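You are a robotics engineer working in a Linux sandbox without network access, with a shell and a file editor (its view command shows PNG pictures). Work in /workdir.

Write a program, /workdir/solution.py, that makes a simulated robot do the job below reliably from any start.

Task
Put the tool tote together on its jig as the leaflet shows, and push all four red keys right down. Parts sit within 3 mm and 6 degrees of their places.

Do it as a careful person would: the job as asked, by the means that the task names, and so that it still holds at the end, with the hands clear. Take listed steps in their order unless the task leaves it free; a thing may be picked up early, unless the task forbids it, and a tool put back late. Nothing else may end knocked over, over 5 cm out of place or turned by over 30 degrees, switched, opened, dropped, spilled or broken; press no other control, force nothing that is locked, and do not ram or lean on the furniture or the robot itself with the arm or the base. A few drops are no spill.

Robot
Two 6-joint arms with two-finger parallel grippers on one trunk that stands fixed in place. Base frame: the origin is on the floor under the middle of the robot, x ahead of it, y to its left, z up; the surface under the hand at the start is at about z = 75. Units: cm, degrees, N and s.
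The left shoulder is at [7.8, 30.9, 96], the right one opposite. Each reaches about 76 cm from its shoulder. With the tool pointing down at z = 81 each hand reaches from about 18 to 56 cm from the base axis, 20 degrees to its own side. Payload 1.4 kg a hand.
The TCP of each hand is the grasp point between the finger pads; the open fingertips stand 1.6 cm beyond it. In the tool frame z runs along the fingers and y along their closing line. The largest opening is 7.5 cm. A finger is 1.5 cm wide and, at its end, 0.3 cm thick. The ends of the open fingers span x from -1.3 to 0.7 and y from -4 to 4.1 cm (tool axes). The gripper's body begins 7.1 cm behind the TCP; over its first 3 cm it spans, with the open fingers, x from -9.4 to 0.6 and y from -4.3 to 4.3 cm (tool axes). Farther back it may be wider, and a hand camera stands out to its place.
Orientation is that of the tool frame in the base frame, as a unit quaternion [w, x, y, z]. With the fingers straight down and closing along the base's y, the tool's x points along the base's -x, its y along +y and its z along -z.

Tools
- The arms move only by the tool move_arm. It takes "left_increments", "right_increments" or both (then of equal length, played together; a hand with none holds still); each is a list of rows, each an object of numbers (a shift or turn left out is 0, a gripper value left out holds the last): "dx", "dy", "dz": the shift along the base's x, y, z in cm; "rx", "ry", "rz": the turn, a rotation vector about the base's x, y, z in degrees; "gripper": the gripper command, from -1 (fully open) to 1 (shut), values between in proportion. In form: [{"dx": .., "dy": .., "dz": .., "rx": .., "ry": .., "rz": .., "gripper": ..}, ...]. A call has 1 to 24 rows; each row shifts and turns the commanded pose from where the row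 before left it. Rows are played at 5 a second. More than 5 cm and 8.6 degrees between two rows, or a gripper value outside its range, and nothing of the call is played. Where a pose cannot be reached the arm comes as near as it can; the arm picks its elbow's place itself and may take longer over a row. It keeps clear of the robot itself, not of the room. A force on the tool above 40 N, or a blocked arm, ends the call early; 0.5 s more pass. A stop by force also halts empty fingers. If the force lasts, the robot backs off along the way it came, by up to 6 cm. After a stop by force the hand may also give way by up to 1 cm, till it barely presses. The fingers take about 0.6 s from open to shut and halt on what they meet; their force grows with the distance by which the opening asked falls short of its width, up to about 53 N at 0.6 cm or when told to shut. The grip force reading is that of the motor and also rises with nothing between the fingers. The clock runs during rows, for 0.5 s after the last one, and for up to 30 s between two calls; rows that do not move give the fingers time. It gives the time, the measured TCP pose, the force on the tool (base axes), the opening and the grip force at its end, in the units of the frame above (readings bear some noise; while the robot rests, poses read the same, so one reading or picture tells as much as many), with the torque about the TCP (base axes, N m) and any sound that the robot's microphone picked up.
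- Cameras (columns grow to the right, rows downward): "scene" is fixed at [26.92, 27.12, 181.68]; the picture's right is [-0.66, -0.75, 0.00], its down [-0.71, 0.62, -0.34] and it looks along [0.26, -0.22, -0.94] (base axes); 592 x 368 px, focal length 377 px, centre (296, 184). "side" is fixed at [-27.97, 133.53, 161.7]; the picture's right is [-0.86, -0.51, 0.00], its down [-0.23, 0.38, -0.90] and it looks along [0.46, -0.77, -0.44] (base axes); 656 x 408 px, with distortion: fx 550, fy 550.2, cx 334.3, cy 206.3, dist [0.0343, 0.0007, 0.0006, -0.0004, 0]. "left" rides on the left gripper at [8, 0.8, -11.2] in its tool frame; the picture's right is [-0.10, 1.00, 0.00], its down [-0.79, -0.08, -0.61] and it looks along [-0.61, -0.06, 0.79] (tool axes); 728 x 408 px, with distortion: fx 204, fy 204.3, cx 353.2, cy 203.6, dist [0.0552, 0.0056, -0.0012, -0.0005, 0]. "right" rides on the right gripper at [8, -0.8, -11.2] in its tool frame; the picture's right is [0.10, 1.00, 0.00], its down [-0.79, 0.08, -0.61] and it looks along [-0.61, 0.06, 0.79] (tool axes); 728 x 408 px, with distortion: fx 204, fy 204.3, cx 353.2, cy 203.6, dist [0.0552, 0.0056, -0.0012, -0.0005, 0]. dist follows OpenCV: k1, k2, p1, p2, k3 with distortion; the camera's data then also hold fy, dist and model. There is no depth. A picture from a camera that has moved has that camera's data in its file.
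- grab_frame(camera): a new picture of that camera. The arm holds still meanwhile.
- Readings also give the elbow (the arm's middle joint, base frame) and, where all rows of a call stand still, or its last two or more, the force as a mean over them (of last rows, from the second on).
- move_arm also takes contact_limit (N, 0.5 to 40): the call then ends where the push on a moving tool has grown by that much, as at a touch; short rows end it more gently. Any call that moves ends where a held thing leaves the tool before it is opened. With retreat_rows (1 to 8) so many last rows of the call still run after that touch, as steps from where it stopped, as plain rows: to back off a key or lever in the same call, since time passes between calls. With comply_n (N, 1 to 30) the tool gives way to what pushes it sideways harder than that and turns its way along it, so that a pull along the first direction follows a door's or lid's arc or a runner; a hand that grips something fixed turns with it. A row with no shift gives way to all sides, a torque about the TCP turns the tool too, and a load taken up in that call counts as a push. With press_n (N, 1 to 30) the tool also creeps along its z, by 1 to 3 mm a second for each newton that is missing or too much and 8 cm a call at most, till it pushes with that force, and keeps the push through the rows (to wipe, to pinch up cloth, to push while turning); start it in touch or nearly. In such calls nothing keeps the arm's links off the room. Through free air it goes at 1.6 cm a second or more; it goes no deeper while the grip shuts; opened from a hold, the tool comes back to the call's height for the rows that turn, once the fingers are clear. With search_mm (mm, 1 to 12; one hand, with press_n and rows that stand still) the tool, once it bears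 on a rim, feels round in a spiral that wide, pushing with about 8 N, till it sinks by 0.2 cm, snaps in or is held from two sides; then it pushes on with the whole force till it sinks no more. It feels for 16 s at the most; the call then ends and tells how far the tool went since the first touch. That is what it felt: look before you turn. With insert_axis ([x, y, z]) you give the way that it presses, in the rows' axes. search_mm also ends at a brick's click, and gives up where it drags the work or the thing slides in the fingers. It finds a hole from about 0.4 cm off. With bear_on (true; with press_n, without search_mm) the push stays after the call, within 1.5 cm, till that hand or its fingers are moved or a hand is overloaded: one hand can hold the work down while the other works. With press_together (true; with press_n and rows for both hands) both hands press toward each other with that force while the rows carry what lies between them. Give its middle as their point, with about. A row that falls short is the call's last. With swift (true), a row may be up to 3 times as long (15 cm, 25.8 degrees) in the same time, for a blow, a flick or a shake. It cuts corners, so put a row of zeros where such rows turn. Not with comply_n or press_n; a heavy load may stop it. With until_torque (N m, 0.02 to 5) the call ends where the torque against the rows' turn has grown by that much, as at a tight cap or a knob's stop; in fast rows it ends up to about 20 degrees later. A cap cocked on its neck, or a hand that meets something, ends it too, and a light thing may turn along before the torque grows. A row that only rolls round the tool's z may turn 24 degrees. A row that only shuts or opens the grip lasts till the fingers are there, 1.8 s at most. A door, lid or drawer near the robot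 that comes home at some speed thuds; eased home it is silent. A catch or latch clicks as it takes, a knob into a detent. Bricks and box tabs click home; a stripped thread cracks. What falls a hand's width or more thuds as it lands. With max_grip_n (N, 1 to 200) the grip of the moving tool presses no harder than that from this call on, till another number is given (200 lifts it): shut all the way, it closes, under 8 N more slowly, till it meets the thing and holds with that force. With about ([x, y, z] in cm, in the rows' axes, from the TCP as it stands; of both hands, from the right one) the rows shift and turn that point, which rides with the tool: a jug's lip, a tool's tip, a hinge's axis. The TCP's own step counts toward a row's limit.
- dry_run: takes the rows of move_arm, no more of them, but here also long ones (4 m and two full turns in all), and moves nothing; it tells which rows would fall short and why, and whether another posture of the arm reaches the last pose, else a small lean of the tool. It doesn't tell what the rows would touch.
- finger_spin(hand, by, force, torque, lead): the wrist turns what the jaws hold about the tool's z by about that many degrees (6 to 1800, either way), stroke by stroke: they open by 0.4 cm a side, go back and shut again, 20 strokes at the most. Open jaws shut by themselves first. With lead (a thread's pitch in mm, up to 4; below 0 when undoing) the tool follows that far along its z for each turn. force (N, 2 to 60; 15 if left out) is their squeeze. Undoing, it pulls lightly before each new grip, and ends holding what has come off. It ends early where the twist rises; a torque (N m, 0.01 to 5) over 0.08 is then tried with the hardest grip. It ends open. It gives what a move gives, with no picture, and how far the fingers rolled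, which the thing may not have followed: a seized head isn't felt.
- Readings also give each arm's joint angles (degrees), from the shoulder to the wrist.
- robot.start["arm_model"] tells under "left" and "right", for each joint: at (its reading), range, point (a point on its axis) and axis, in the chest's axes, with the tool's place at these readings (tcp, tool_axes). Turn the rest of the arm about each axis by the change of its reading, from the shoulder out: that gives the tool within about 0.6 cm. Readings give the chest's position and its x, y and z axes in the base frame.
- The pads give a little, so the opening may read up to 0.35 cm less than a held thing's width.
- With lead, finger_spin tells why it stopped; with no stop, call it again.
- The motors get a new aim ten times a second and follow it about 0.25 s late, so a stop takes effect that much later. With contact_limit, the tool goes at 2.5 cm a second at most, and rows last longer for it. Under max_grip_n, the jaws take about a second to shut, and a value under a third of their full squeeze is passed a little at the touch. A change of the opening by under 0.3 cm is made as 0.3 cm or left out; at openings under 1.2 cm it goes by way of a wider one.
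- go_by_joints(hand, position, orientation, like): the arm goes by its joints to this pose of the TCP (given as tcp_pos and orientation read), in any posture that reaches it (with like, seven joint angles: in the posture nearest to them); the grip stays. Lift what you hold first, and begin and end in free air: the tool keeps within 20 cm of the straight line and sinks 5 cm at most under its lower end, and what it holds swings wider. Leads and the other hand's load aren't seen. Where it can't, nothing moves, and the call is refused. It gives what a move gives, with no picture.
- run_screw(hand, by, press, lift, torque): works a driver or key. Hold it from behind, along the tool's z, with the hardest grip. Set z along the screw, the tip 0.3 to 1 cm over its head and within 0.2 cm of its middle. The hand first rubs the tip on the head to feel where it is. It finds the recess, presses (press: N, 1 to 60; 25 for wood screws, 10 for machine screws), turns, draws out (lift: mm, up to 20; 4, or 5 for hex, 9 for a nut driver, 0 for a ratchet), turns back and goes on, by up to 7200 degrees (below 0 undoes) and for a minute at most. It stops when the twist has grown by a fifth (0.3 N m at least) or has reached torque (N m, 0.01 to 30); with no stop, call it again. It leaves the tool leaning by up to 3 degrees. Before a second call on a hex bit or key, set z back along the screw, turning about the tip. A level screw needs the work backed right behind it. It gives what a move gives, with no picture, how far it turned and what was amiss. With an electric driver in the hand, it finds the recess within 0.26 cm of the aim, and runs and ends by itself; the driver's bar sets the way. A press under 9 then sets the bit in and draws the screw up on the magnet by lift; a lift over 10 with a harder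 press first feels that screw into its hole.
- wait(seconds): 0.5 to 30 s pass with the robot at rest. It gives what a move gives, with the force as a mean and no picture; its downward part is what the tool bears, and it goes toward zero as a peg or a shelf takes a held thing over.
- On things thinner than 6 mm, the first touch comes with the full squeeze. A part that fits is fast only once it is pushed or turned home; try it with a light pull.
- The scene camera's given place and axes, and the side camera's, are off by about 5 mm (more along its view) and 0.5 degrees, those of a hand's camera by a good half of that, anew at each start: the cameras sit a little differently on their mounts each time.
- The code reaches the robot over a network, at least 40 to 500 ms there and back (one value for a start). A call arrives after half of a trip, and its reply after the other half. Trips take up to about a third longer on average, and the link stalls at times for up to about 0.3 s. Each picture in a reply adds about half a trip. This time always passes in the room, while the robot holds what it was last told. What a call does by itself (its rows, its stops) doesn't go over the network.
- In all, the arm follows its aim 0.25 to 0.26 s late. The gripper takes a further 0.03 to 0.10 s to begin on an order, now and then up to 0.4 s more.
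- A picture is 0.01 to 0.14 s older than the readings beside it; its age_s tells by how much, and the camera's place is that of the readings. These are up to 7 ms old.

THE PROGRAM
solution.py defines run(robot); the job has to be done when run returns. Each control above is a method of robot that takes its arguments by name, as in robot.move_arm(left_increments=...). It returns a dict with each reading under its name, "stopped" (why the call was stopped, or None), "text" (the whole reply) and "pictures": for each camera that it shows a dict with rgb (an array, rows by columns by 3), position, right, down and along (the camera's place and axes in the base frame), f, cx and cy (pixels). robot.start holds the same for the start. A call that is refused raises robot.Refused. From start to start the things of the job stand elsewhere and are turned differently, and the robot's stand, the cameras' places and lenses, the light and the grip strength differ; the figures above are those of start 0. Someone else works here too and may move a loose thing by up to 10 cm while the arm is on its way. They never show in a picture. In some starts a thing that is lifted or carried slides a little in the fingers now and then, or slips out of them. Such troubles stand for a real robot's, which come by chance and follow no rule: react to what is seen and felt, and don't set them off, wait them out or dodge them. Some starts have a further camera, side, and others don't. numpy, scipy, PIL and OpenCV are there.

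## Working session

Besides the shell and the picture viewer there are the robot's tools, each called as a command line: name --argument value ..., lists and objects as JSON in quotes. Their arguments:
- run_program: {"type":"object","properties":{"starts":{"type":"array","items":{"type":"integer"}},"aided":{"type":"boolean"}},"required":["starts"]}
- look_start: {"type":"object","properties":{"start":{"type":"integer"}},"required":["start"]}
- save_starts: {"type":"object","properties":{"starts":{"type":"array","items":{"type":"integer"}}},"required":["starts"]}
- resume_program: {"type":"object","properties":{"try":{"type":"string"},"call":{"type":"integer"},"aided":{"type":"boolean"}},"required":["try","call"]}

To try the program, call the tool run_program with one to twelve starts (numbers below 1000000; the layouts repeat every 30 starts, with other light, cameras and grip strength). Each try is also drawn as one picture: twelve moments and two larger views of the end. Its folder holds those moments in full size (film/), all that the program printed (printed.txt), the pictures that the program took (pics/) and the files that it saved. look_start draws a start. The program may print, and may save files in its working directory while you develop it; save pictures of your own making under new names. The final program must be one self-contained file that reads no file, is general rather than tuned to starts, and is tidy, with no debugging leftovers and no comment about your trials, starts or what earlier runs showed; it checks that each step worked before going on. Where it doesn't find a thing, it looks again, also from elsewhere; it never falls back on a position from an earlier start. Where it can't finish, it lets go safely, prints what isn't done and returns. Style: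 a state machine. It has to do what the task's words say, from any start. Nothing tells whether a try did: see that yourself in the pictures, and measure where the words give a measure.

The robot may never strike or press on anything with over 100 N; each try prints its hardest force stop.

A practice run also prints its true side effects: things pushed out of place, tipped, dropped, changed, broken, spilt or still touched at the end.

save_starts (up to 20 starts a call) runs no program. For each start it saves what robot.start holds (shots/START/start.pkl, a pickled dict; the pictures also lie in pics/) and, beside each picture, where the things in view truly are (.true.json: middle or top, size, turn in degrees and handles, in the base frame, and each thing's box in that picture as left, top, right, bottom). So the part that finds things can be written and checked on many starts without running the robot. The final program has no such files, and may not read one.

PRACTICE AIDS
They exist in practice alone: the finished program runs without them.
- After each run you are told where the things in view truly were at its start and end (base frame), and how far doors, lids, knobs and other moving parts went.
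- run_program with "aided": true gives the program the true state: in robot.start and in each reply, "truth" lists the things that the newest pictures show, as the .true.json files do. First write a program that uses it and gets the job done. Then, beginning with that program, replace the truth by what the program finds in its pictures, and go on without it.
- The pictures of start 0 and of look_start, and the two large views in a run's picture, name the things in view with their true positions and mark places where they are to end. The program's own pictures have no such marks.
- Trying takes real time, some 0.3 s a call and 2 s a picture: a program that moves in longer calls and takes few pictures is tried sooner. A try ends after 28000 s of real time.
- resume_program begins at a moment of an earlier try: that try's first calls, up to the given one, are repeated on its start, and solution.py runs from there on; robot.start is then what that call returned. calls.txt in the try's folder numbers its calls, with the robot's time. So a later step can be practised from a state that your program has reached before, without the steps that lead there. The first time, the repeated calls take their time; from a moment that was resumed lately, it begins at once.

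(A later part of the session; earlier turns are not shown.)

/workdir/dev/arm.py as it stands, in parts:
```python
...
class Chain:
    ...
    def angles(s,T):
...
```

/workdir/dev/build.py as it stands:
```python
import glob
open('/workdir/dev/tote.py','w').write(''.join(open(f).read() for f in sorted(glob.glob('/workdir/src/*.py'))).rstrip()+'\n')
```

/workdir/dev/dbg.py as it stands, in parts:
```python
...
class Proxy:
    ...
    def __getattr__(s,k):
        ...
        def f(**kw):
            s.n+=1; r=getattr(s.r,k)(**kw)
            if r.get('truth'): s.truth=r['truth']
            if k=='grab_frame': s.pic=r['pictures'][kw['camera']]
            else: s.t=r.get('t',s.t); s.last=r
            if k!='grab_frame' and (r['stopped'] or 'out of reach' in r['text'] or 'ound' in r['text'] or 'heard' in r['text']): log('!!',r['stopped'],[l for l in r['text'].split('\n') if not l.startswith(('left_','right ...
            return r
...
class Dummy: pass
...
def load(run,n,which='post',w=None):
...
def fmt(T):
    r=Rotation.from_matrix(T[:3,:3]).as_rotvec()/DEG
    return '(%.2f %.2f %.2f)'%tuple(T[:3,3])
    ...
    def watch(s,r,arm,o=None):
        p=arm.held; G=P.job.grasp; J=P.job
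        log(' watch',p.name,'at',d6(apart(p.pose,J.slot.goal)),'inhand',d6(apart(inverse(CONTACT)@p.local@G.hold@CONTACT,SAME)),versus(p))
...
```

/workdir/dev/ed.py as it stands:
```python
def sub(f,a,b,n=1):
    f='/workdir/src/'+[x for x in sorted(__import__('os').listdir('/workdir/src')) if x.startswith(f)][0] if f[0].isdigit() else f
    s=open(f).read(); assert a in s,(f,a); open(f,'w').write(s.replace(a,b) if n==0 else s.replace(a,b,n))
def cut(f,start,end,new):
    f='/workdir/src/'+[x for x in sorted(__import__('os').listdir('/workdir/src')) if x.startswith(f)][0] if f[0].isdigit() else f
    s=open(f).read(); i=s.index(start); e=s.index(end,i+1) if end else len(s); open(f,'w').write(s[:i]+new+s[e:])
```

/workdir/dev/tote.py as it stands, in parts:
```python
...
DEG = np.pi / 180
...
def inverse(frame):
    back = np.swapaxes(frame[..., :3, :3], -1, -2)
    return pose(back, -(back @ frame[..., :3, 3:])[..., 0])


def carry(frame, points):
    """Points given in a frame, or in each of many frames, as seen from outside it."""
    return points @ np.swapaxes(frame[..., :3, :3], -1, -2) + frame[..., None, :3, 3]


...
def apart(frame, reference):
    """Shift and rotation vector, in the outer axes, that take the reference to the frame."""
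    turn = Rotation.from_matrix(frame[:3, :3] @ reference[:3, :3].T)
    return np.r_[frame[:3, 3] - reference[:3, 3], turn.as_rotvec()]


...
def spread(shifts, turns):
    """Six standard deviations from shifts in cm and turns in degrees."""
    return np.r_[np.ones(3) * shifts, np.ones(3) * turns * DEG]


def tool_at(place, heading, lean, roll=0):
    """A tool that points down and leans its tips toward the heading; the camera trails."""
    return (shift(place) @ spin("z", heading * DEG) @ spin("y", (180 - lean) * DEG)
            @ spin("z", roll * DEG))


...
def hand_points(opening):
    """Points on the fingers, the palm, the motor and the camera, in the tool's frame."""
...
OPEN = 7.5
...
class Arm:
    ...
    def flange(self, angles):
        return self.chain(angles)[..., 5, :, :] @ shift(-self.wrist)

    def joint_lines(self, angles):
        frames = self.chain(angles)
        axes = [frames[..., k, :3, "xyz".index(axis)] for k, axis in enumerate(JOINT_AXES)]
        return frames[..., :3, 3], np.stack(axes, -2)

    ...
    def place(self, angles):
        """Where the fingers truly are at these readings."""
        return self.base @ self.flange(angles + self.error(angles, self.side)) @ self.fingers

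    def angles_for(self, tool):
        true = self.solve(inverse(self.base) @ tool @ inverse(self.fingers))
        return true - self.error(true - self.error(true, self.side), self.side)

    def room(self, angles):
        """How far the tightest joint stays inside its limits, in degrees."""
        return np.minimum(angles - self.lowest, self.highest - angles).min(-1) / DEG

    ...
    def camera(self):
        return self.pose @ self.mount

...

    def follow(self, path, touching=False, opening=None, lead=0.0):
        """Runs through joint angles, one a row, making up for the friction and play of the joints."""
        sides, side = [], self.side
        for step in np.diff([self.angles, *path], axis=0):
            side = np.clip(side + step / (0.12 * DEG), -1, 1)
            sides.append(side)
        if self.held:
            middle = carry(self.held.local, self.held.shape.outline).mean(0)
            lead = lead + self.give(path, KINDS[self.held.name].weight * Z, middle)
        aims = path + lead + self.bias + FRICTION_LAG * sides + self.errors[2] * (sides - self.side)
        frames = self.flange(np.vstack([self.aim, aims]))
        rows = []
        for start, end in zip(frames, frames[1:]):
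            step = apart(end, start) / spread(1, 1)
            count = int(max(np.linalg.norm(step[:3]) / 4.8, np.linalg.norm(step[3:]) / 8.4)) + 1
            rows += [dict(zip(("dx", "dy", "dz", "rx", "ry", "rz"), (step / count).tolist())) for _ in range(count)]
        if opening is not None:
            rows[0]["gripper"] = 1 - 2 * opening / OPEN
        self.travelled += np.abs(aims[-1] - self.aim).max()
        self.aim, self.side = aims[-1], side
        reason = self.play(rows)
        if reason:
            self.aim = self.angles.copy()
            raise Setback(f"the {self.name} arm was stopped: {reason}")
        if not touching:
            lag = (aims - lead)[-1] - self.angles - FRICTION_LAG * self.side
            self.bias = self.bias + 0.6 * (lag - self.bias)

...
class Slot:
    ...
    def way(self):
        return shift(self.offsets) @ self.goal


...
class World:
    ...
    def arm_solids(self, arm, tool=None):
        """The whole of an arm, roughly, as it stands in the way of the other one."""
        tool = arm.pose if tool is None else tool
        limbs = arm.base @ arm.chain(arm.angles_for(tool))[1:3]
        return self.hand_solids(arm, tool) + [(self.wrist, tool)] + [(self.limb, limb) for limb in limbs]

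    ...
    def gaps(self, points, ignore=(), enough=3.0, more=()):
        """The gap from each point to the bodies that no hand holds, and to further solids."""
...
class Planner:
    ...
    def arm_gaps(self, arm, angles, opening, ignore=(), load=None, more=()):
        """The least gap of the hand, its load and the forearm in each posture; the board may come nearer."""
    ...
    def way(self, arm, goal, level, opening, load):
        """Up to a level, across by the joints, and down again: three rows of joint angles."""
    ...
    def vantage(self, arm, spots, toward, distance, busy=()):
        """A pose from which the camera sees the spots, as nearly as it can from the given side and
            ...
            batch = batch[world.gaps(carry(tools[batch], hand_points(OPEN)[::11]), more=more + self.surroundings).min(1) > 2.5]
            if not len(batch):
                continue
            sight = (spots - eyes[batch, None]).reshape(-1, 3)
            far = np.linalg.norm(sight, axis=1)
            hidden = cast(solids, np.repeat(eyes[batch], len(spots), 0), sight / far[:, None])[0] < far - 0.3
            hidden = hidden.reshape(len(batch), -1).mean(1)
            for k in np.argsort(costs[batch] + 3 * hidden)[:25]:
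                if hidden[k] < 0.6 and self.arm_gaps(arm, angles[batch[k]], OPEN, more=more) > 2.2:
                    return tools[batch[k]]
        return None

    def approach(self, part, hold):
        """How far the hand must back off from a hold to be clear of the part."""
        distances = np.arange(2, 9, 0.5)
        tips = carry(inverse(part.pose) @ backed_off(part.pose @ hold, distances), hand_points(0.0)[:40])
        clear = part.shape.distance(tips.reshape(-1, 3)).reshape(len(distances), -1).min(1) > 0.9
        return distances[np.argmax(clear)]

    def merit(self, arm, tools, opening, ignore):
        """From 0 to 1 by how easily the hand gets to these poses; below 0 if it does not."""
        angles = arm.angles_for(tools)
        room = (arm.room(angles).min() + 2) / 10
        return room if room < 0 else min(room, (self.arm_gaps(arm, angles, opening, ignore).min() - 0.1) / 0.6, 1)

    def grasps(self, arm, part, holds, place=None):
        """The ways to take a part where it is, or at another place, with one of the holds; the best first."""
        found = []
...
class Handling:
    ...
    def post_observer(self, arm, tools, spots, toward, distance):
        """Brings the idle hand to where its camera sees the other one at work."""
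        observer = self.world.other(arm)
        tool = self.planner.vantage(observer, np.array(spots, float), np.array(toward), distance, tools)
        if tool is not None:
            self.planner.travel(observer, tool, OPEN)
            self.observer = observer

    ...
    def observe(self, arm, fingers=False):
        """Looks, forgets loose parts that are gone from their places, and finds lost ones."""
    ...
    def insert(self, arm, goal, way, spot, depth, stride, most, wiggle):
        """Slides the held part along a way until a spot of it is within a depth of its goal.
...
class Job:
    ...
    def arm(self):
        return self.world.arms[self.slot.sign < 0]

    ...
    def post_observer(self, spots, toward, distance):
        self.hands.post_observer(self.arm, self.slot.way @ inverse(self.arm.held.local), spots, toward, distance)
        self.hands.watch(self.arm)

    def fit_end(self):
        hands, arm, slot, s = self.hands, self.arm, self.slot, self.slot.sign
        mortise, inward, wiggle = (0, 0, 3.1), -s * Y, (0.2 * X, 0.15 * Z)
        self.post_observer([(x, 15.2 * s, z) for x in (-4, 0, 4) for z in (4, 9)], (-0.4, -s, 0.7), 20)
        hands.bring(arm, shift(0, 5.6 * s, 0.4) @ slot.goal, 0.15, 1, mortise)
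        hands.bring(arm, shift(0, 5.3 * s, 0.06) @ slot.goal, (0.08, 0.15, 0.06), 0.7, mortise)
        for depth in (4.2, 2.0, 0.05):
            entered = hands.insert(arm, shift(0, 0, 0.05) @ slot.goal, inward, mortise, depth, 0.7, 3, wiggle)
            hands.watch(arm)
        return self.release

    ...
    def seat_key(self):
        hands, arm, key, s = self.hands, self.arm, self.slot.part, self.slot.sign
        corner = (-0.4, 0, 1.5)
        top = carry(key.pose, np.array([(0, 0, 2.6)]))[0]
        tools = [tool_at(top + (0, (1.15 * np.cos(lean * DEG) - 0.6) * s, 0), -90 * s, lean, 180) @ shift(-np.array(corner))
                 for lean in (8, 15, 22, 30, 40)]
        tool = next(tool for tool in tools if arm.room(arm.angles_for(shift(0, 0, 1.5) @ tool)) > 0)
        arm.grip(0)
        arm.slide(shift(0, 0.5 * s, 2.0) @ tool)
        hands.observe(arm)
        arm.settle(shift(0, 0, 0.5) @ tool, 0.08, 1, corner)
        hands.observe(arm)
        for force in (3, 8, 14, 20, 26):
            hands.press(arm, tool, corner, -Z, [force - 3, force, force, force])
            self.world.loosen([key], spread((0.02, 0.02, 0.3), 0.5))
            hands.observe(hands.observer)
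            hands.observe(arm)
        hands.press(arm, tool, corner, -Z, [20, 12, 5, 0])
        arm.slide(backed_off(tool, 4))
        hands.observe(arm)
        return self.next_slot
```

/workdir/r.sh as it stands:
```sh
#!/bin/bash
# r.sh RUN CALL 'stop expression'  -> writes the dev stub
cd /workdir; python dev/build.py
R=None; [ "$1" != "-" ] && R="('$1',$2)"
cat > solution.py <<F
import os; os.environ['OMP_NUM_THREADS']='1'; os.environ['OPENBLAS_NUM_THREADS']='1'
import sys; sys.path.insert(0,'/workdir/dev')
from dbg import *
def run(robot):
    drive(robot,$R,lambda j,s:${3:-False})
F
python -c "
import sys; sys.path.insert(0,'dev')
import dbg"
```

View /workdir/start0/pics/000_scene.png

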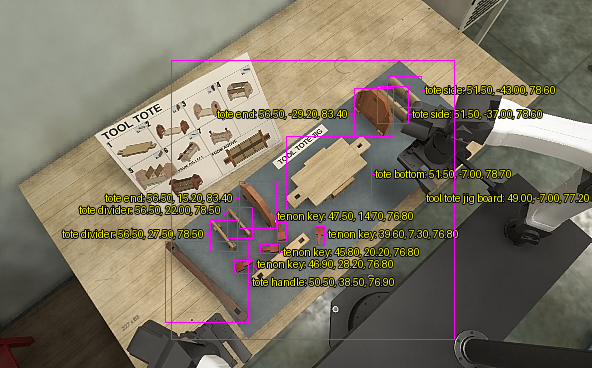

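```bash
cd /workdir && ./r.sh - - "s=='fetch' and j.slot.kind=='side'" && cat solution.py
```

```text
import os; os.environ['OMP_NUM_THREADS']='1'; os.environ['OPENBLAS_NUM_THREADS']='1'
import sys; sys.path.insert(0,'/workdir/dev')
from dbg import *
def run(robot):
    drive(robot,None,lambda j,s:s=='fetch' and j.slot.kind=='side')
```

run_program --starts '[0]' --aided true

```text
start 0: the program ran to its end; ended at 264 s after 161 calls; force stops 0; side effects: tote key2 is still touched; picture: runs/014_start0/film.png
truly, at the start (base frame, cm): tote end middle [56.5, -29.2, 83.4], turned -90.0 degrees; tote handle middle [50.5, 38.5, 76.9], turned -172.0 degrees; tote end middle [56.5, 15.2, 83.4], turned 90.0 degrees; tenon key middle [46.9, 28.2, 76.8], turned -107.0 degrees; tote side middle [51.5, -37.0, 78.6], turned 0.0 degrees; tenon key middle [45.8, 20.2, 76.8], turned 57.0 degrees; tote side middle [51.5, -43.0, 78.6], turned 180.0 degrees; tenon key middle [47.5, 14.7, 76.8], turned -30.0 degrees; tote divider middle [56.5, 22.0, 78.5], turned 0.0 degrees; tenon key middle [39.6, 7.3, 76.8], turned 135.0 degrees; tote divider middle [56.5, 27.5, 78.5], turned 0.0 degrees; tote bottom middle [51.5, -7.0, 78.7], turned -90.0 degrees; tool tote jig board middle [49.0, -7.0, 77.2], turned -90.0 degrees
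truly, at the end (base frame, cm): tote end middle [51.4, -17.7, 83.4], turned -90.0 degrees; tote handle middle [50.5, 38.5, 76.9], turned -172.0 degrees; tote end middle [51.5, 3.7, 83.4], turned 90.0 degrees; tenon key middle [46.9, 28.2, 76.8], turned -106.0 degrees; tote side middle [51.5, -37.0, 78.6], turned 0.0 degrees; tenon key middle [45.8, 20.2, 76.8], turned 56.0 degrees; tote side middle [51.5, -43.0, 78.6], turned 180.0 degrees; tenon key middle [51.5, 5.6, 83.8], turned -90.0 degrees; tote divider middle [56.5, 22.0, 78.5], turned 0.0 degrees; tenon key middle [39.6, 7.3, 76.8], turned 134.0 degrees; tote divider middle [56.5, 27.5, 78.5], turned 0.0 degrees; tote bottom middle [51.5, -7.0, 78.7], turned -90.0 degrees; tool tote jig board middle [49.0, -7.0, 77.2], turned -90.0 degrees; tool tote leaflet middle [80.9, 15.7, 88.3], turned -96.0 degrees
idth)
    ~~~~~~~~~^^^^^^^^^^^^^^^^^^^^^^^^^^^^^^^^^^^^^^^^^^^^^^
  File "/workdir/dev/tote.py", line 668, in sweep
    self.follow(np.transpose([np.interp(steps, range(len(path)), joint) for joint in path.T]), opening=opening)
    ~~~~~~~~~~~^^^^^^^^^^^^^^^^^^^^^^^^^^^^^^^^^^^^^^^^^^^^^^^^^^^^^^^^^^^^^^^^^^^^^^^^^^^^^^^^^^^^^^^^^^^^^^^^
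  File "/workdir/dev/dbg.py", line 73, in g
    r=f(s,*a,**k); after(s,r,*a,**k); return r
  File "/workdir/dev/tote.py", line 660, in follow
    raise Setback(f"the {self.name} arm was stopped: {reason}")
tote.Setback: the right arm was stopped: out of reach
```

```bash
cd /workdir && grep -v "look " runs/014_start0/log.txt | awk '/== fetch left key/{p=1} p' | cut -c1-220 | head -90
```

```text
[112] == fetch left key of the bottom t=155
[114]  travel r (-27.93 -43.50 27.55) miss (0.08 -0.14 0.23 | -0.1 -0.4 -0.2) room 6
[118]  travel l (-2.53 26.46 10.21) miss (0.15 0.12 -0.00 | 0.1 -0.1 0.1) room 22
[119]  find key (-3.96 21.70 0.69) [-0.01  1.   -0.01] yaw -29 true(-4.0 21.7 0.7 y-29 t90) est-true(0.04 -0.00 -0.01)
[119] == fetch left key of the bottom t=176
[122]  travel l (-4.99 22.25 4.29) miss (0.01 -0.07 -0.01 | -0.3 0.1 0.0) room 28
[123]  confirm key (-3.96 21.70 0.71) true(-4.0 21.7 0.7 y-29 t90) est-true(0.04 -0.00 0.01)
[124]  slide l  to (-4.97 22.24 1.81) miss (0.05 0.00 0.08 | -0.1 -0.2 0.2) F [-1.  1.  0.]
[125]  confirm key (-3.96 21.70 0.72) true(-4.0 21.7 0.7 y-29 t90) est-true(0.04 -0.00 0.02)
[126]  slide l  to (-4.97 22.24 1.82) miss (-0.14 0.08 -0.11 | 0.2 0.1 -0.2) F [-3.  1.  0.]
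[127]  slide l  to (-4.97 22.24 1.82) miss (-0.11 -0.00 0.06 | 0.2 0.1 -0.3) F [ 5. -4.  0.]
[128]  slide l  to (-4.97 22.24 1.82) miss (0.18 -0.12 0.09 | -0.2 -0.5 0.3) F [-1. -1. -1.]
[129]  grip l 0 -> 2.11
[130]  slide l  to (-5.08 22.41 4.03) miss (-0.09 -0.05 -0.02 | -0.0 0.3 0.4) F [ 8. -4. -2.]
[131]  watch key at (-3.72 9.74 -0.76 | 53.4 -90.3 -90.5) inhand (-0.24 -0.00 -0.03 | 0.0 -0.5 0.1) true(-3.7 21.8 3.0 y-9 t90) est-true(-0.01 0.03 -0.11)
[131] == relay left key of the bottom t=195
[137]  travel l (-14.30 3.48 3.27) miss (-0.09 -0.08 -0.48 | -0.9 -0.4 -0.3) room 19
[138]  watch key at (-13.05 -9.05 -0.86 | 59.1 -82.8 -84.6) inhand (-0.26 -0.01 -0.03 | 0.0 -0.5 0.1) true(-13.1 3.1 2.8 y111 t89) est-true(0.07 -0.07 -0.02)
[139]  slide l  to (-14.31 3.49 2.37) miss (0.02 0.08 -0.15 | -0.2 -0.2 0.5) F [ 3. -4.  0.]
[140]  watch key at (-13.05 -9.14 -2.19 | 58.3 -83.7 -84.2) inhand (-0.27 -0.01 -0.03 | 0.1 -0.5 0.1) true(-13.0 3.0 1.5 y164 t90) est-true(-0.03 -0.07 -0.07)
[141]  slide l T to (-14.32 3.49 1.72) miss (-0.01 -0.12 -0.02 | -0.2 -0.3 -0.2) F [ 4. -5. -0.]
[142]  grip l 2.91 -> 2.89
[143]  slide l  to (-14.33 3.58 5.71) miss (0.10 -0.13 -0.03 | -0.4 -0.4 -0.0) F [-6.  6. -1.]
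[143] == fetch left key of the bottom t=228
[144]  travel l (-12.91 -0.94 7.18) miss (-0.04 0.01 -0.11 | 0.3 0.0 -0.3) room 25
[145]  find key (-13.06 3.22 0.67) [ 0.  1. -0.] yaw -20 true(-13.0 3.2 0.7 y-117 t90) est-true(-0.06 0.02 -0.03)
[145] == fetch left key of the bottom t=231
[147]  travel l (-15.78 4.20 4.15) miss (0.05 -0.06 -0.17 | 0.1 0.1 0.0) room 49
[148]  confirm key (-13.05 3.22 0.67) true(-13.0 3.2 0.7 y-117 t90) est-true(-0.05 0.02 -0.03)
[149]  slide l  to (-15.03 3.93 1.79) miss (-0.14 0.05 0.08 | -0.1 -0.1 0.2) F [-3.  3.  3.]
[150]  confirm key (-13.05 3.21 0.67) true(-13.0 3.2 0.7 y-117 t90) est-true(-0.05 0.01 -0.03)
[151]  slide l  to (-15.02 3.93 1.79) miss (-0.02 -0.04 0.13 | -0.2 0.0 -0.1) F [ 1. -2. -1.]
[152]  slide l  to (-15.02 3.93 1.79) miss (0.05 -0.09 0.08 | -0.0 -0.3 -0.0) F [-0. -1. -2.]
[153]  grip l 0 -> 2.07
[154]  slide l  to (-15.04 4.03 3.94) miss (0.03 0.03 -0.00 | -0.2 -0.2 0.1) F [ 0. -0. -1.]
[155]  watch key at (-13.10 -8.80 -0.73 | 58.4 -83.1 -84.2) inhand (-0.12 0.01 -0.01 | 0.0 -0.4 0.1) true(-13.0 3.3 2.9 y135 t90) est-true(-0.06 -0.02 -0.02)
[155] == carry_over left key of the bottom t=243
[159]  travel l (0.05 13.51 9.99) miss (0.04 0.06 -0.02 | -0.1 0.2 -0.1) room 10
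[159] == fit_key left key of the bottom t=256
[161] !! None ['right hand out of reach, approached as far as the arm can: row 9 (row 9: the arm would meet the other arm; short by 0.9 cm and 1.0 degrees)', "right joints allow a turn about the tool's z of: [50.0, 0.0]"
[161] Traceback (most recent call last):
  File "/workdir/dev/dbg.py", line 113, in drive
    state=job.step(state) if hasattr(job,'step') else state()
                                                      ~~~~~^^
  File "/workdir/dev/tote.py", line 1621, in fit_key
    self.post_observer([(-1.2, y * s, level + z) for y in (11.8, 13) for z in (0.4, 2, 3.5)], (-1, 0.2 * s, 0.4), 20)
    ~~~~~~~~~~~~~~~~~~^^^^^^^^^^^^^^^^^^^^^^^^^^^^^^^^^^^^^^^^^^^^^^^^^^^^^^^^^^^^^^^^^^^^^^^^^^^^^^^^^^^^^^^^^^^^^^^
  File "/workdir/dev/tote.py", line 1604, in post_observer
    self.hands.post_observer(self.arm, self.slot.way @ inverse(self.arm.held.local), spots, toward, distance)
    ~~~~~~~~~~~~~~~~~~~~~~~~^^^^^^^^^^^^^^^^^^^^^^^^^^^^^^^^^^^^^^^^^^^^^^^^^^^^^^^^^^^^^^^^^^^^^^^^^^^^^^^^^
  File "/workdir/dev/dbg.py", line 73, in g
    r=f(s,*a,**k); after(s,r,*a,**k); return r
  File "/workdir/dev/tote.py", line 1364, in post_observer
    self.planner.travel(observer, tool, OPEN)
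    ~~~~~~~~~~~~~~~~~~~^^^^^^^^^^^^^^^^^^^^^^
  File "/workdir/dev/dbg.py", line 73, in g
    r=f(s,*a,**k); after(s,r,*a,**k); return r
  File "/workdir/dev/tote.py", line 1233, in travel
    arm.sweep(leg, 2.6 if gaps.min() > 1.5 else 1.3, width)
    ~~~~~~~~~^^^^^^^^^^^^^^^^^^^^^^^^^^^^^^^^^^^^^^^^^^^^^^
  File "/workdir/dev/tote.py", line 668, in sweep
    self.follow(np.transpose([np.interp(steps, range(len(path)), joint) for joint in path.T]), opening=opening)
    ~~~~~~~~~~~^^^^^^^^^^^^^^^^^^^^^^^^^^^^^^^^^^^^^^^^^^^^^^^^^^^^^^^^^^^^^^^^^^^^^^^^^^^^^^^^^^^^^^^^^^^^^^^^
  File "/workdir/dev/dbg.py", line 73, in g
    r=f(s,*a,**k); after(s,r,*a,**k); return r
  File "/workdir/dev/tote.py", line 660, in follow
    raise Setback(f"the {self.name} arm was stopped: {reason}")
tote.Setback: the right arm was stopped: out of reach
```

View /workdir/runs/014_start0/film.png

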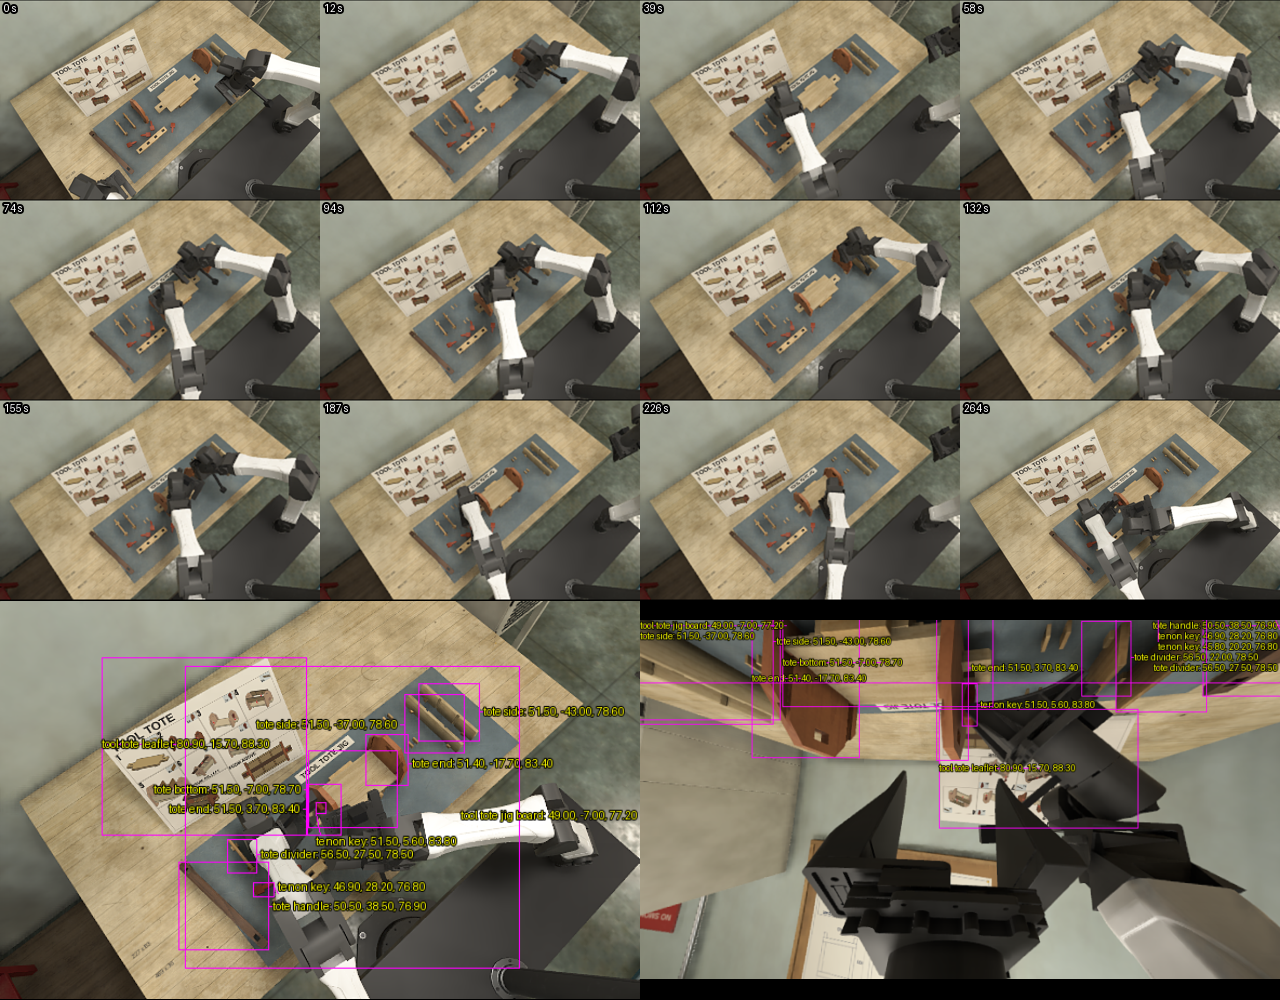

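```bash
cd /workdir && cat > dev/d1.py <<'E'
import sys; sys.path.insert(0,'/workdir/dev')
from dbg import *
job,name,n,B=pickle.load(open('runs/014_start0/C/0159.pkl','rb'))
L,R=job.world.arms
print('L',L.angles/DEG,fmt(L.pose))
h=job.hands
spots=np.array([(-1.2, y , 3.6 + z) for y in (11.8, 13) for z in (0.4, 2, 3.5)])
tool=job.planner.vantage(R,spots,np.array((-1,.2,.4)),20,job.slot.way@inverse(L.held.local))
print(tool, R.angles_for(tool)/DEG)
print('L joints',carry(L.base,L.joint_lines(L.angles)[0]))
print('R joints',carry(R.base,R.joint_lines(R.angles_for(tool))[0]))
print(job.planner.arm_gaps(R,R.angles_for(tool),OPEN))
print(L.camera[:3,3],(tool@R.mount)[:3,3])
E
OMP_NUM_THREADS=1 python dev/d1.py; tail -5 runs/014_start0/calls.txt | cut -c1-300; ls runs/014_start0 runs/014_start0/film
```

```text
L [ -10.52   48.4    68.9    49.81   45.57 -104.1 ] (0.00 13.45 10.01)
[[ -0.65   0.26   0.72 -11.75]
 [  0.17   0.97  -0.19  14.94]
 [ -0.74   0.    -0.67   9.58]
 [  0.     0.     0.     1.  ]] [57.99 44.71 62.25 53.93 44.29 63.47]
L joints [[-44.61  37.03  15.63]
 [-42.72  36.65  19.75]
 [-23.64  32.9   37.62]
 [ -1.43  28.68  26.43]
 [  0.32  28.37  19.24]
 [  0.32  28.37  19.24]]
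R joints [[-45.55 -23.26  15.86]
 [-44.44 -21.57  19.94]
 [-34.15  -6.01  38.61]
 [-20.69  13.97  31.14]
 [-19.32  15.93  24.14]
 [-19.32  15.93  24.14]]
2.6814553228272917
[-0.8  15.81 23.36] [-25.    17.51  11.26]
157 251.6 s move_arm
158 253.0 s move_arm
159 256.2 s move_arm
160 261.7 s move_arm
161 264.1 s move_arm
runs/014_start0:
C
K.pkl
L
calls.txt
film
film.png
log.txt
pics
printed.txt
solution.py

runs/014_start0/film:
00_0s.png
01_12s.png
02_39s.png
03_58s.png
04_74s.png
05_94s.png
06_112s.png
07_132s.png
08_155s.png
09_187s.png
10_226s.png
11_264s.png
```

```bash
cd /workdir && cat > solution.py <<'E'
import os; os.environ['OMP_NUM_THREADS']='1'
import sys; sys.path.insert(0,'/workdir/dev')
from dbg import *
def run(robot):
    job,name,n,B=pickle.load(open('/workdir/runs/014_start0/C/0159.pkl','rb'))
    L,R=job.world.arms; rnd=np.random.default_rng(1); out=[]
    while len(out)<120:
        goal=tool_at(rnd.uniform((-22,0,12),(5,28,35)),rnd.uniform(-90,120),rnd.uniform(-10,60))
        q=R.angles_for(goal)
        if R.room(q)<2: continue
        path=np.linspace(R.aim,q,25); s=np.linspace(0,1,25)**0.5
        path=R.aim+np.outer(s,q-R.aim)
        F=R.flange(path)
        rows=[dict(zip(("dx","dy","dz","rx","ry","rz"),(apart(b,a)/spread(1,1)).tolist())) for a,b in zip(F,F[1:])]
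        try: r=robot.dry_run(right_increments=rows)
        except robot.Refused as e: print(str(e)[:200]); continue
        out.append((path,r['text']))
    pickle.dump(out,open('dry.pkl','wb'))
    print(out[0][1][:600]); print(out[1][1][:600])
E
```

```text
(no output)
```

resume_program --try "014_start0" --call 159 --aided true

```text
start 0: the program ran to its end; ended at 268 s after 120 calls; force stops 0; side effects: tote key2 is still touched; picture: runs/015_start0/film.png
truly, at the start (base frame, cm): tote end middle [56.5, -29.2, 83.4], turned -90.0 degrees; tote handle middle [50.5, 38.5, 76.9], turned -172.0 degrees; tote end middle [56.5, 15.2, 83.4], turned 90.0 degrees; tenon key middle [46.9, 28.2, 76.8], turned -107.0 degrees; tote side middle [51.5, -37.0, 78.6], turned 0.0 degrees; tenon key middle [45.8, 20.2, 76.8], turned 57.0 degrees; tote side middle [51.5, -43.0, 78.6], turned 180.0 degrees; tenon key middle [47.5, 14.7, 76.8], turned -30.0 degrees; tote divider middle [56.5, 22.0, 78.5], turned 0.0 degrees; tenon key middle [39.6, 7.3, 76.8], turned 135.0 degrees; tote divider middle [56.5, 27.5, 78.5], turned 0.0 degrees; tote bottom middle [51.5, -7.0, 78.7], turned -90.0 degrees; tool tote jig board middle [49.0, -7.0, 77.2], turned -90.0 degrees
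truly, at the end (base frame, cm): tote end middle [51.4, -17.7, 83.4], turned -90.0 degrees; tote handle middle [50.5, 38.5, 76.9], turned -172.0 degrees; tote end middle [51.5, 3.7, 83.4], turned 90.0 degrees; tenon key middle [46.9, 28.2, 76.8], turned -106.0 degrees; tote side middle [51.5, -37.0, 78.6], turned 0.0 degrees; tenon key middle [45.8, 20.2, 76.8], turned 56.0 degrees; tote side middle [51.5, -43.0, 78.6], turned 180.0 degrees; tenon key middle [51.5, 5.5, 83.8], turned -90.0 degrees; tote divider middle [56.5, 22.0, 78.5], turned 0.0 degrees; tenon key middle [39.6, 7.3, 76.8], turned 134.0 degrees; tote divider middle [56.5, 27.5, 78.5], turned 0.0 degrees; tote bottom middle [51.5, -7.0, 78.7], turned -90.0 degrees; tool tote jig board middle [49.0, -7.0, 77.2], turned -90.0 degrees; tool tote leaflet middle [80.9, 15.7, 88.3], turned -96.0 degrees
every row is in reach
every row is in reach
```

```bash
cd /workdir && cat > dev/d2.py <<'E'
import sys,re; sys.path.insert(0,'/workdir/dev')
from dbg import *
job,name,n,B=pickle.load(open('runs/014_start0/C/0159.pkl','rb'))
L,R=job.world.arms
out=pickle.load(open('runs/015_start0/dry.pkl','rb'))
from collections import Counter
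print(Counter(re.sub(r'[\d.]+','#',t)[:100] for p,t in out).most_common(8))
print([t for p,t in out if 'other arm' in t][:2])
E
OMP_NUM_THREADS=1 python dev/d2.py
```

```text
[('every row is in reach', 107), ('right hand would fall short: row #, # (row #: the arm would meet the other arm; short by # cm and # ', 9), ('right hand would fall short: row #, #, # (row #: the arm would meet the other arm; short by # cm and', 3), ('right hand would fall short: row #, #, #, # (row #: the arm would meet the other arm; short by # cm ', 1)]
['right hand would fall short: row 23, 24 (row 23: the arm would meet the other arm; short by 1.2 cm and 1.0 degrees; no clear posture reaches the last pose from here; it does with the tool turned by [9.0, 5.0, 10.0] degrees about the base axes)', 'right hand would fall short: row 23, 24 (row 23: the arm would meet the other arm; short by 2.5 cm and 2.0 degrees; no clear posture reaches the last pose from here; it does with the tool turned by [8.0, 3.0, 12.0] degrees about the base axes)']
```

```bash
cd /workdir && cat > dev/d2.py <<'E'
import sys,re; sys.path.insert(0,'/workdir/dev')
from dbg import *
job,name,n,B=pickle.load(open('runs/014_start0/C/0159.pkl','rb'))
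L,R=job.world.arms; w=job.world
out=pickle.load(open('runs/015_start0/dry.pkl','rb'))
def skel(a,q):
    J=carry(a.base,a.joint_lines(q)[0]); T=a.place(q)
    P=dict(upper=np.linspace(J[1],J[2],12),fore=np.linspace(J[2],J[3],12),wrist=np.linspace(J[3],J[4],5),
      motor=carry(T,np.linspace((-4.4,0,-20),(-4.4,0,-8),6)),fing=carry(T,np.linspace((-3,0,-6),(0,0,1),6)),cam=carry(T,np.array([(8,0,-12.),(4,0,-12.5)])))
    return P
SL=skel(L,L.angles)
def pairs(q):
    S=skel(R,q); return sorted((np.linalg.norm(S[a][:,None]-SL[b],axis=2).min().round(1),a,b) for a in S for b in SL)
def mine(q):
    pts=carry(R.place(q),hand_points(7.5)); return w.gaps(pts,w.bodies,20,w.arm_solids(L)).min().round(1)
ok=[]
for p,t in out:
    m=re.search(r'row (\d+)',t) if 'other arm' in t else None
    if m:
        k=int(m.group(1)); print('fail',mine(p[k-1]),mine(p[k]),[(float(a),b,c) for a,b,c in pairs(p[k-1])[:2]],[(float(a),b,c) for a,b,c in pairs(p[k])[:2]])
    else: ok.append((mine(p[-1]),[(float(a),b,c) for a,b,c in pairs(p[-1])[:2]]))
for o in sorted(ok)[:12]: print('ok',o)
q=np.array([57.99,44.71,62.25,53.93,44.29,63.47])*DEG; print(mine(q),pairs(q)[:3])
K=[]
with open('runs/014_start0/K.pkl','rb') as f:
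    while 1:
        try: K.append(pickle.load(f))
        except EOFError: break
print(K[-1][0],K[-1][1]/DEG, mine(K[-1][1]),pairs(K[-1][1])[:3])
E
OMP_NUM_THREADS=1 python dev/d2.py
```

```text
fail -2.4 -2.0 [(9.4, 'fing', 'motor'), (10.0, 'fing', 'cam')] [(10.0, 'motor', 'fore'), (10.3, 'fing', 'motor')]
fail -2.1 -3.3 [(6.9, 'fing', 'cam'), (9.5, 'fing', 'motor')] [(8.7, 'fing', 'cam'), (9.2, 'motor', 'fore')]
fail -1.8 -2.6 [(1.3, 'fing', 'cam'), (4.5, 'motor', 'cam')] [(3.2, 'fing', 'cam'), (3.4, 'fing', 'motor')]
fail 2.1 1.4 [(13.6, 'motor', 'fore'), (14.7, 'fing', 'fore')] [(13.2, 'motor', 'fore'), (14.4, 'fing', 'fore')]
fail 2.2 1.0 [(7.8, 'fing', 'fore'), (13.7, 'fing', 'wrist')] [(6.7, 'fing', 'fore'), (12.3, 'motor', 'fore')]
fail -4.4 -4.4 [(4.1, 'fing', 'motor'), (4.2, 'motor', 'cam')] [(5.3, 'fing', 'motor'), (5.4, 'motor', 'cam')]
fail 5.9 5.6 [(13.5, 'fing', 'cam'), (17.5, 'fing', 'fore')] [(14.2, 'fing', 'cam'), (16.3, 'motor', 'fore')]
fail 2.4 2.7 [(16.4, 'motor', 'fore'), (16.7, 'fing', 'fing')] [(15.9, 'motor', 'fore'), (16.3, 'motor', 'upper')]
fail 2.3 3.4 [(11.5, 'fing', 'cam'), (13.3, 'motor', 'cam')] [(12.5, 'fing', 'cam'), (13.6, 'motor', 'fore')]
fail -1.0 -2.2 [(9.5, 'fing', 'fore'), (11.3, 'motor', 'fore')] [(8.3, 'fing', 'fore'), (10.0, 'motor', 'fore')]
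fail 0.3 0.0 [(11.8, 'motor', 'fore'), (13.2, 'fing', 'fore')] [(11.6, 'motor', 'fore'), (13.1, 'fing', 'fore')]
fail -2.9 -2.5 [(4.1, 'fing', 'cam'), (5.4, 'fing', 'fing')] [(5.0, 'fing', 'cam'), (5.1, 'fing', 'fing')]
fail -1.9 -3.3 [(2.6, 'fing', 'cam'), (5.0, 'fing', 'motor')] [(4.0, 'fing', 'motor'), (4.6, 'fing', 'cam')]
ok (np.float64(-3.0), [(4.8, 'motor', 'cam'), (5.2, 'fing', 'cam')])
ok (np.float64(-2.1), [(3.8, 'fing', 'cam'), (4.7, 'motor', 'cam')])
ok (np.float64(-0.5), [(7.8, 'fing', 'fore'), (7.8, 'fing', 'wrist')])
ok (np.float64(-0.1), [(8.3, 'fing', 'fing'), (10.3, 'fing', 'cam')])
ok (np.float64(-0.0), [(10.8, 'motor', 'cam'), (11.5, 'wrist', 'cam')])
ok (np.float64(0.2), [(11.6, 'motor', 'fore'), (12.3, 'fing', 'fore')])
ok (np.float64(0.6), [(5.4, 'fing', 'fing'), (9.5, 'motor', 'cam')])
ok (np.float64(0.8), [(8.5, 'fing', 'fing'), (11.3, 'motor', 'cam')])
ok (np.float64(1.5), [(9.9, 'fing', 'fing'), (10.4, 'fing', 'motor')])
ok (np.float64(1.9), [(6.8, 'fing', 'cam'), (12.6, 'fing', 'fore')])
ok (np.float64(1.9), [(10.6, 'fing', 'fing'), (10.8, 'fing', 'cam')])
ok (np.float64(1.9), [(13.1, 'fing', 'cam'), (13.3, 'motor', 'cam')])
2.7 [(np.float64(11.1), 'fing', 'fing'), (np.float64(13.8), 'fing', 'motor'), (np.float64(15.5), 'motor', 'cam')]
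left [ -10.52   48.4    68.9    49.81   45.57 -104.1 ] 20.0 [(np.float64(43.5), 'motor', 'fing'), (np.float64(45.5), 'motor', 'cam'), (np.float64(46.8), 'wrist', 'fing')]
```

```bash
cd /workdir && cat >> dev/d2.py <<'E'
print('----')
def tab(q):
    S=skel(R,q); return np.array([np.linalg.norm(S[a][:,None]-SL[b],axis=2).min() for a in ('fore','wrist','motor','cam') for b in ('upper','fore','wrist','motor')]).round(0).astype(int)
print([a[:2]+'-'+b[:2] for a in ('fore','wrist','motor','cam') for b in ('upper','fore','wrist','motor')])
for p,t in out:
    m=re.search(r'row (\d+)',t) if 'other arm' in t else None
    if m: k=int(m.group(1)); print('F',tab(p[k-1]),tab(p[k])[:8])
print('okmin',np.min([tab(p[-1]) for p,t in out if 'other arm' not in t],0))
print('mine ',tab(q))
E
OMP_NUM_THREADS=1 python dev/d2.py | sed -n '/----/,$p'
```

```text
----
['fo-up', 'fo-fo', 'fo-wr', 'fo-mo', 'wr-up', 'wr-fo', 'wr-wr', 'wr-mo', 'mo-up', 'mo-fo', 'mo-wr', 'mo-mo', 'ca-up', 'ca-fo', 'ca-wr', 'ca-mo']
F [21 19 26 31 19 15 19 24 17 11 13 16 22 18 22 23] [19 18 26 30 17 13 19 24]
F [21 20 27 32 18 14 21 25 15 10 13 18 20 16 21 23] [19 18 27 32 16 13 21 25]
F [29 24 25 30 28 19 19 23 26 11 11 14 30 19 19 17] [27 22 24 29 26 17 18 22]
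F [23 22 29 34 20 18 23 28 18 14 19 22 26 23 27 27] [21 21 29 34 19 17 23 28]
F [29 29 36 41 25 23 28 34 17 14 21 26 24 21 25 29] [28 27 35 41 23 22 28 33]
F [31 23 23 26 31 19 19 19 29 12 11 10 36 21 19 14] [30 21 22 24 30 17 17 17]
F [23 23 33 38 20 19 27 32 18 18 22 26 18 18 27 31] [22 22 33 38 18 18 27 32]
F [20 20 28 33 19 17 24 27 17 16 20 21 21 23 29 30] [19 19 29 33 18 16 24 28]
F [21 20 27 33 19 16 22 27 16 15 18 21 19 17 23 26] [19 18 27 32 18 15 22 27]
F [23 23 34 40 17 17 27 32 15 11 19 24 16 16 26 30] [21 21 34 40 16 15 27 33]
F [21 19 27 32 19 15 21 25 17 12 16 19 23 21 25 25] [19 18 27 31 17 14 21 25]
F [21 18 22 27 21 13 16 20 17 11 11 13 23 16 18 17] [19 16 22 27 19 12 15 20]
F [26 22 25 30 26 17 18 22 23 11 11 14 27 18 19 18] [25 21 24 29 24 16 17 22]
okmin [21 19 23 27 19 16 17 21 15 11 11 12 17 15 16 14]
mine  [20 18 25 28 20 18 22 23 18 17 20 17 24 24 26 24]
```

```bash
cd /workdir && python - <<'E'
import sys; sys.path.insert(0,'dev')
from ed import *
sub('40','''    def follow(self, path''','''    def rows(self, aims, most=(4.8, 8.4)):
        """The rows that take the command through joint angles, none longer than so many cm and degrees."""
        frames, rows = self.flange(np.vstack([self.aim, aims])), []
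        for start, end in zip(frames, frames[1:]):
            step = apart(end, start) / spread(1, 1)
            count = int((np.linalg.norm(step.reshape(2, 3), axis=1) / most).max()) + 1
            rows += [dict(zip(("dx", "dy", "dz", "rx", "ry", "rz"), (step / count).tolist())) for _ in range(count)]
        return rows

    def follow(self, path''')
cut('40','''        frames = self.flange(np.vstack([self.aim, aims]))
        rows = []''','''        if opening is not None:
            rows[0]''','''        rows = self.rows(aims)
''')
sub('60','''                if hidden[k] < 0.6 and self.arm_gaps(arm, angles[batch[k]], OPEN, more=more) > 2.2:
                    return tools[batch[k]]
        return None
''','''                if hidden[k] < 0.6 and self.arm_gaps(arm, angles[batch[k]], OPEN, more=more) > 2.2:
                    if not len(busy) or self.arms_pass(arm, angles[batch[k]], busy):
                        return tools[batch[k]]
        return None

    def arms_pass(self, arm, angles, busy):
        """Whether the robot lets an arm take a posture, with room to spare, and the other one its poses."""
        other = self.world.other(arm)
        postures = np.vstack([other.angles, other.angles_for(busy)])
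        forearms = [np.linspace(*np.moveaxis(which.joint_lines(at)[0][..., 2:4, :], -2, 0), 8).reshape(-1, 3)
                    for which, at in ((arm, angles), (other, postures))]
        if cKDTree(forearms[0]).query(forearms[1])[0].min() < 20:
            return False
        own = arm.rows(np.linspace(arm.angles, angles + (3 * DEG * -arm.sign, 0, 0, 0, 0, 0), 8), (99, 180))
        theirs = other.rows(postures, (99, 180))
        reply = arm.robot.dry_run(**{arm.name + "_increments": own + [{}] * len(theirs),
                                     other.name + "_increments": [{}] * len(own) + theirs})
        return "other arm" not in reply["text"]
''')
sub('80','''        self.post_observer([(-1.2, y * s, level + z) for y in (11.8, 13) for z in (0.4, 2, 3.5)], (-1, 0.2 * s, 0.4), 20)
''','''        hands.watch(arm)
''')
sub('80','''            hands.observe(hands.observer)
            hands.observe(arm)
        hands.press''','''            hands.observe(arm)
        hands.press''')
E
sed -i "s/if k!='grab_frame' and (r\['stopped'\]/if k not in ('grab_frame','dry_run') and (r['stopped']/; s/            else: s.t=r.get('t',s.t); s.last=r/            elif k!='dry_run': s.t=r.get('t',s.t); s.last=r/" dev/dbg.py
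./r.sh 014 159 "s=='fetch' and j.slot.kind=='side'"
```

```text
(no output)
```

resume_program --try "014_start0" --call 159 --aided true

```text
start 0: the program ran to its end; ended at 291 s after 33 calls; force stops 0; side effects: none; picture: runs/016_start0/film.png
truly, at the start (base frame, cm): tote end middle [56.5, -29.2, 83.4], turned -90.0 degrees; tote handle middle [50.5, 38.5, 76.9], turned -172.0 degrees; tote end middle [56.5, 15.2, 83.4], turned 90.0 degrees; tenon key middle [46.9, 28.2, 76.8], turned -107.0 degrees; tote side middle [51.5, -37.0, 78.6], turned 0.0 degrees; tenon key middle [45.8, 20.2, 76.8], turned 57.0 degrees; tote side middle [51.5, -43.0, 78.6], turned 180.0 degrees; tenon key middle [47.5, 14.7, 76.8], turned -30.0 degrees; tote divider middle [56.5, 22.0, 78.5], turned 0.0 degrees; tenon key middle [39.6, 7.3, 76.8], turned 135.0 degrees; tote divider middle [56.5, 27.5, 78.5], turned 0.0 degrees; tote bottom middle [51.5, -7.0, 78.7], turned -90.0 degrees; tool tote jig board middle [49.0, -7.0, 77.2], turned -90.0 degrees
truly, at the end (base frame, cm): tote end middle [51.4, -17.7, 83.4], turned -90.0 degrees; tote handle middle [50.5, 38.5, 76.9], turned -172.0 degrees; tote end middle [51.5, 3.7, 83.4], turned 90.0 degrees; tenon key middle [46.9, 28.2, 76.8], turned -106.0 degrees; tote side middle [51.5, -37.0, 78.6], turned 0.0 degrees; tenon key middle [45.8, 20.2, 76.8], turned 56.0 degrees; tote side middle [51.5, -43.0, 78.6], turned 180.0 degrees; tenon key middle [51.5, 5.1, 79.7], turned -90.0 degrees; tote divider middle [56.5, 22.0, 78.5], turned 0.0 degrees; tenon key middle [39.6, 7.3, 76.8], turned 134.0 degrees; tote divider middle [56.5, 27.5, 78.5], turned 0.0 degrees; tote bottom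 middle [51.5, -7.0, 78.7], turned -90.0 degrees; tool tote jig board middle [49.0, -7.0, 77.2], turned -90.0 degrees; tool tote leaflet middle [80.9, 15.7, 88.3], turned -96.0 degrees
ne 1607, in fetch
    self.hands.inspect(self.grasp.arm, part)
    ~~~~~~~~~~~~~~~~~~^^^^^^^^^^^^^^^^^^^^^^
  File "/workdir/dev/tote.py", line 1416, in inspect
    self.go(arm, tool, OPEN)
    ~~~~~~~^^^^^^^^^^^^^^^^^
  File "/workdir/dev/tote.py", line 1376, in go
    self.planner.travel(arm, goal, opening)
    ~~~~~~~~~~~~~~~~~~~^^^^^^^^^^^^^^^^^^^^
  File "/workdir/dev/dbg.py", line 73, in g
    r=f(s,*a,**k); after(s,r,*a,**k); return r
  File "/workdir/dev/tote.py", line 1234, in travel
    raise Setback(f"no clear way for the {arm.name} arm")
tote.Setback: no clear way for the left arm
```

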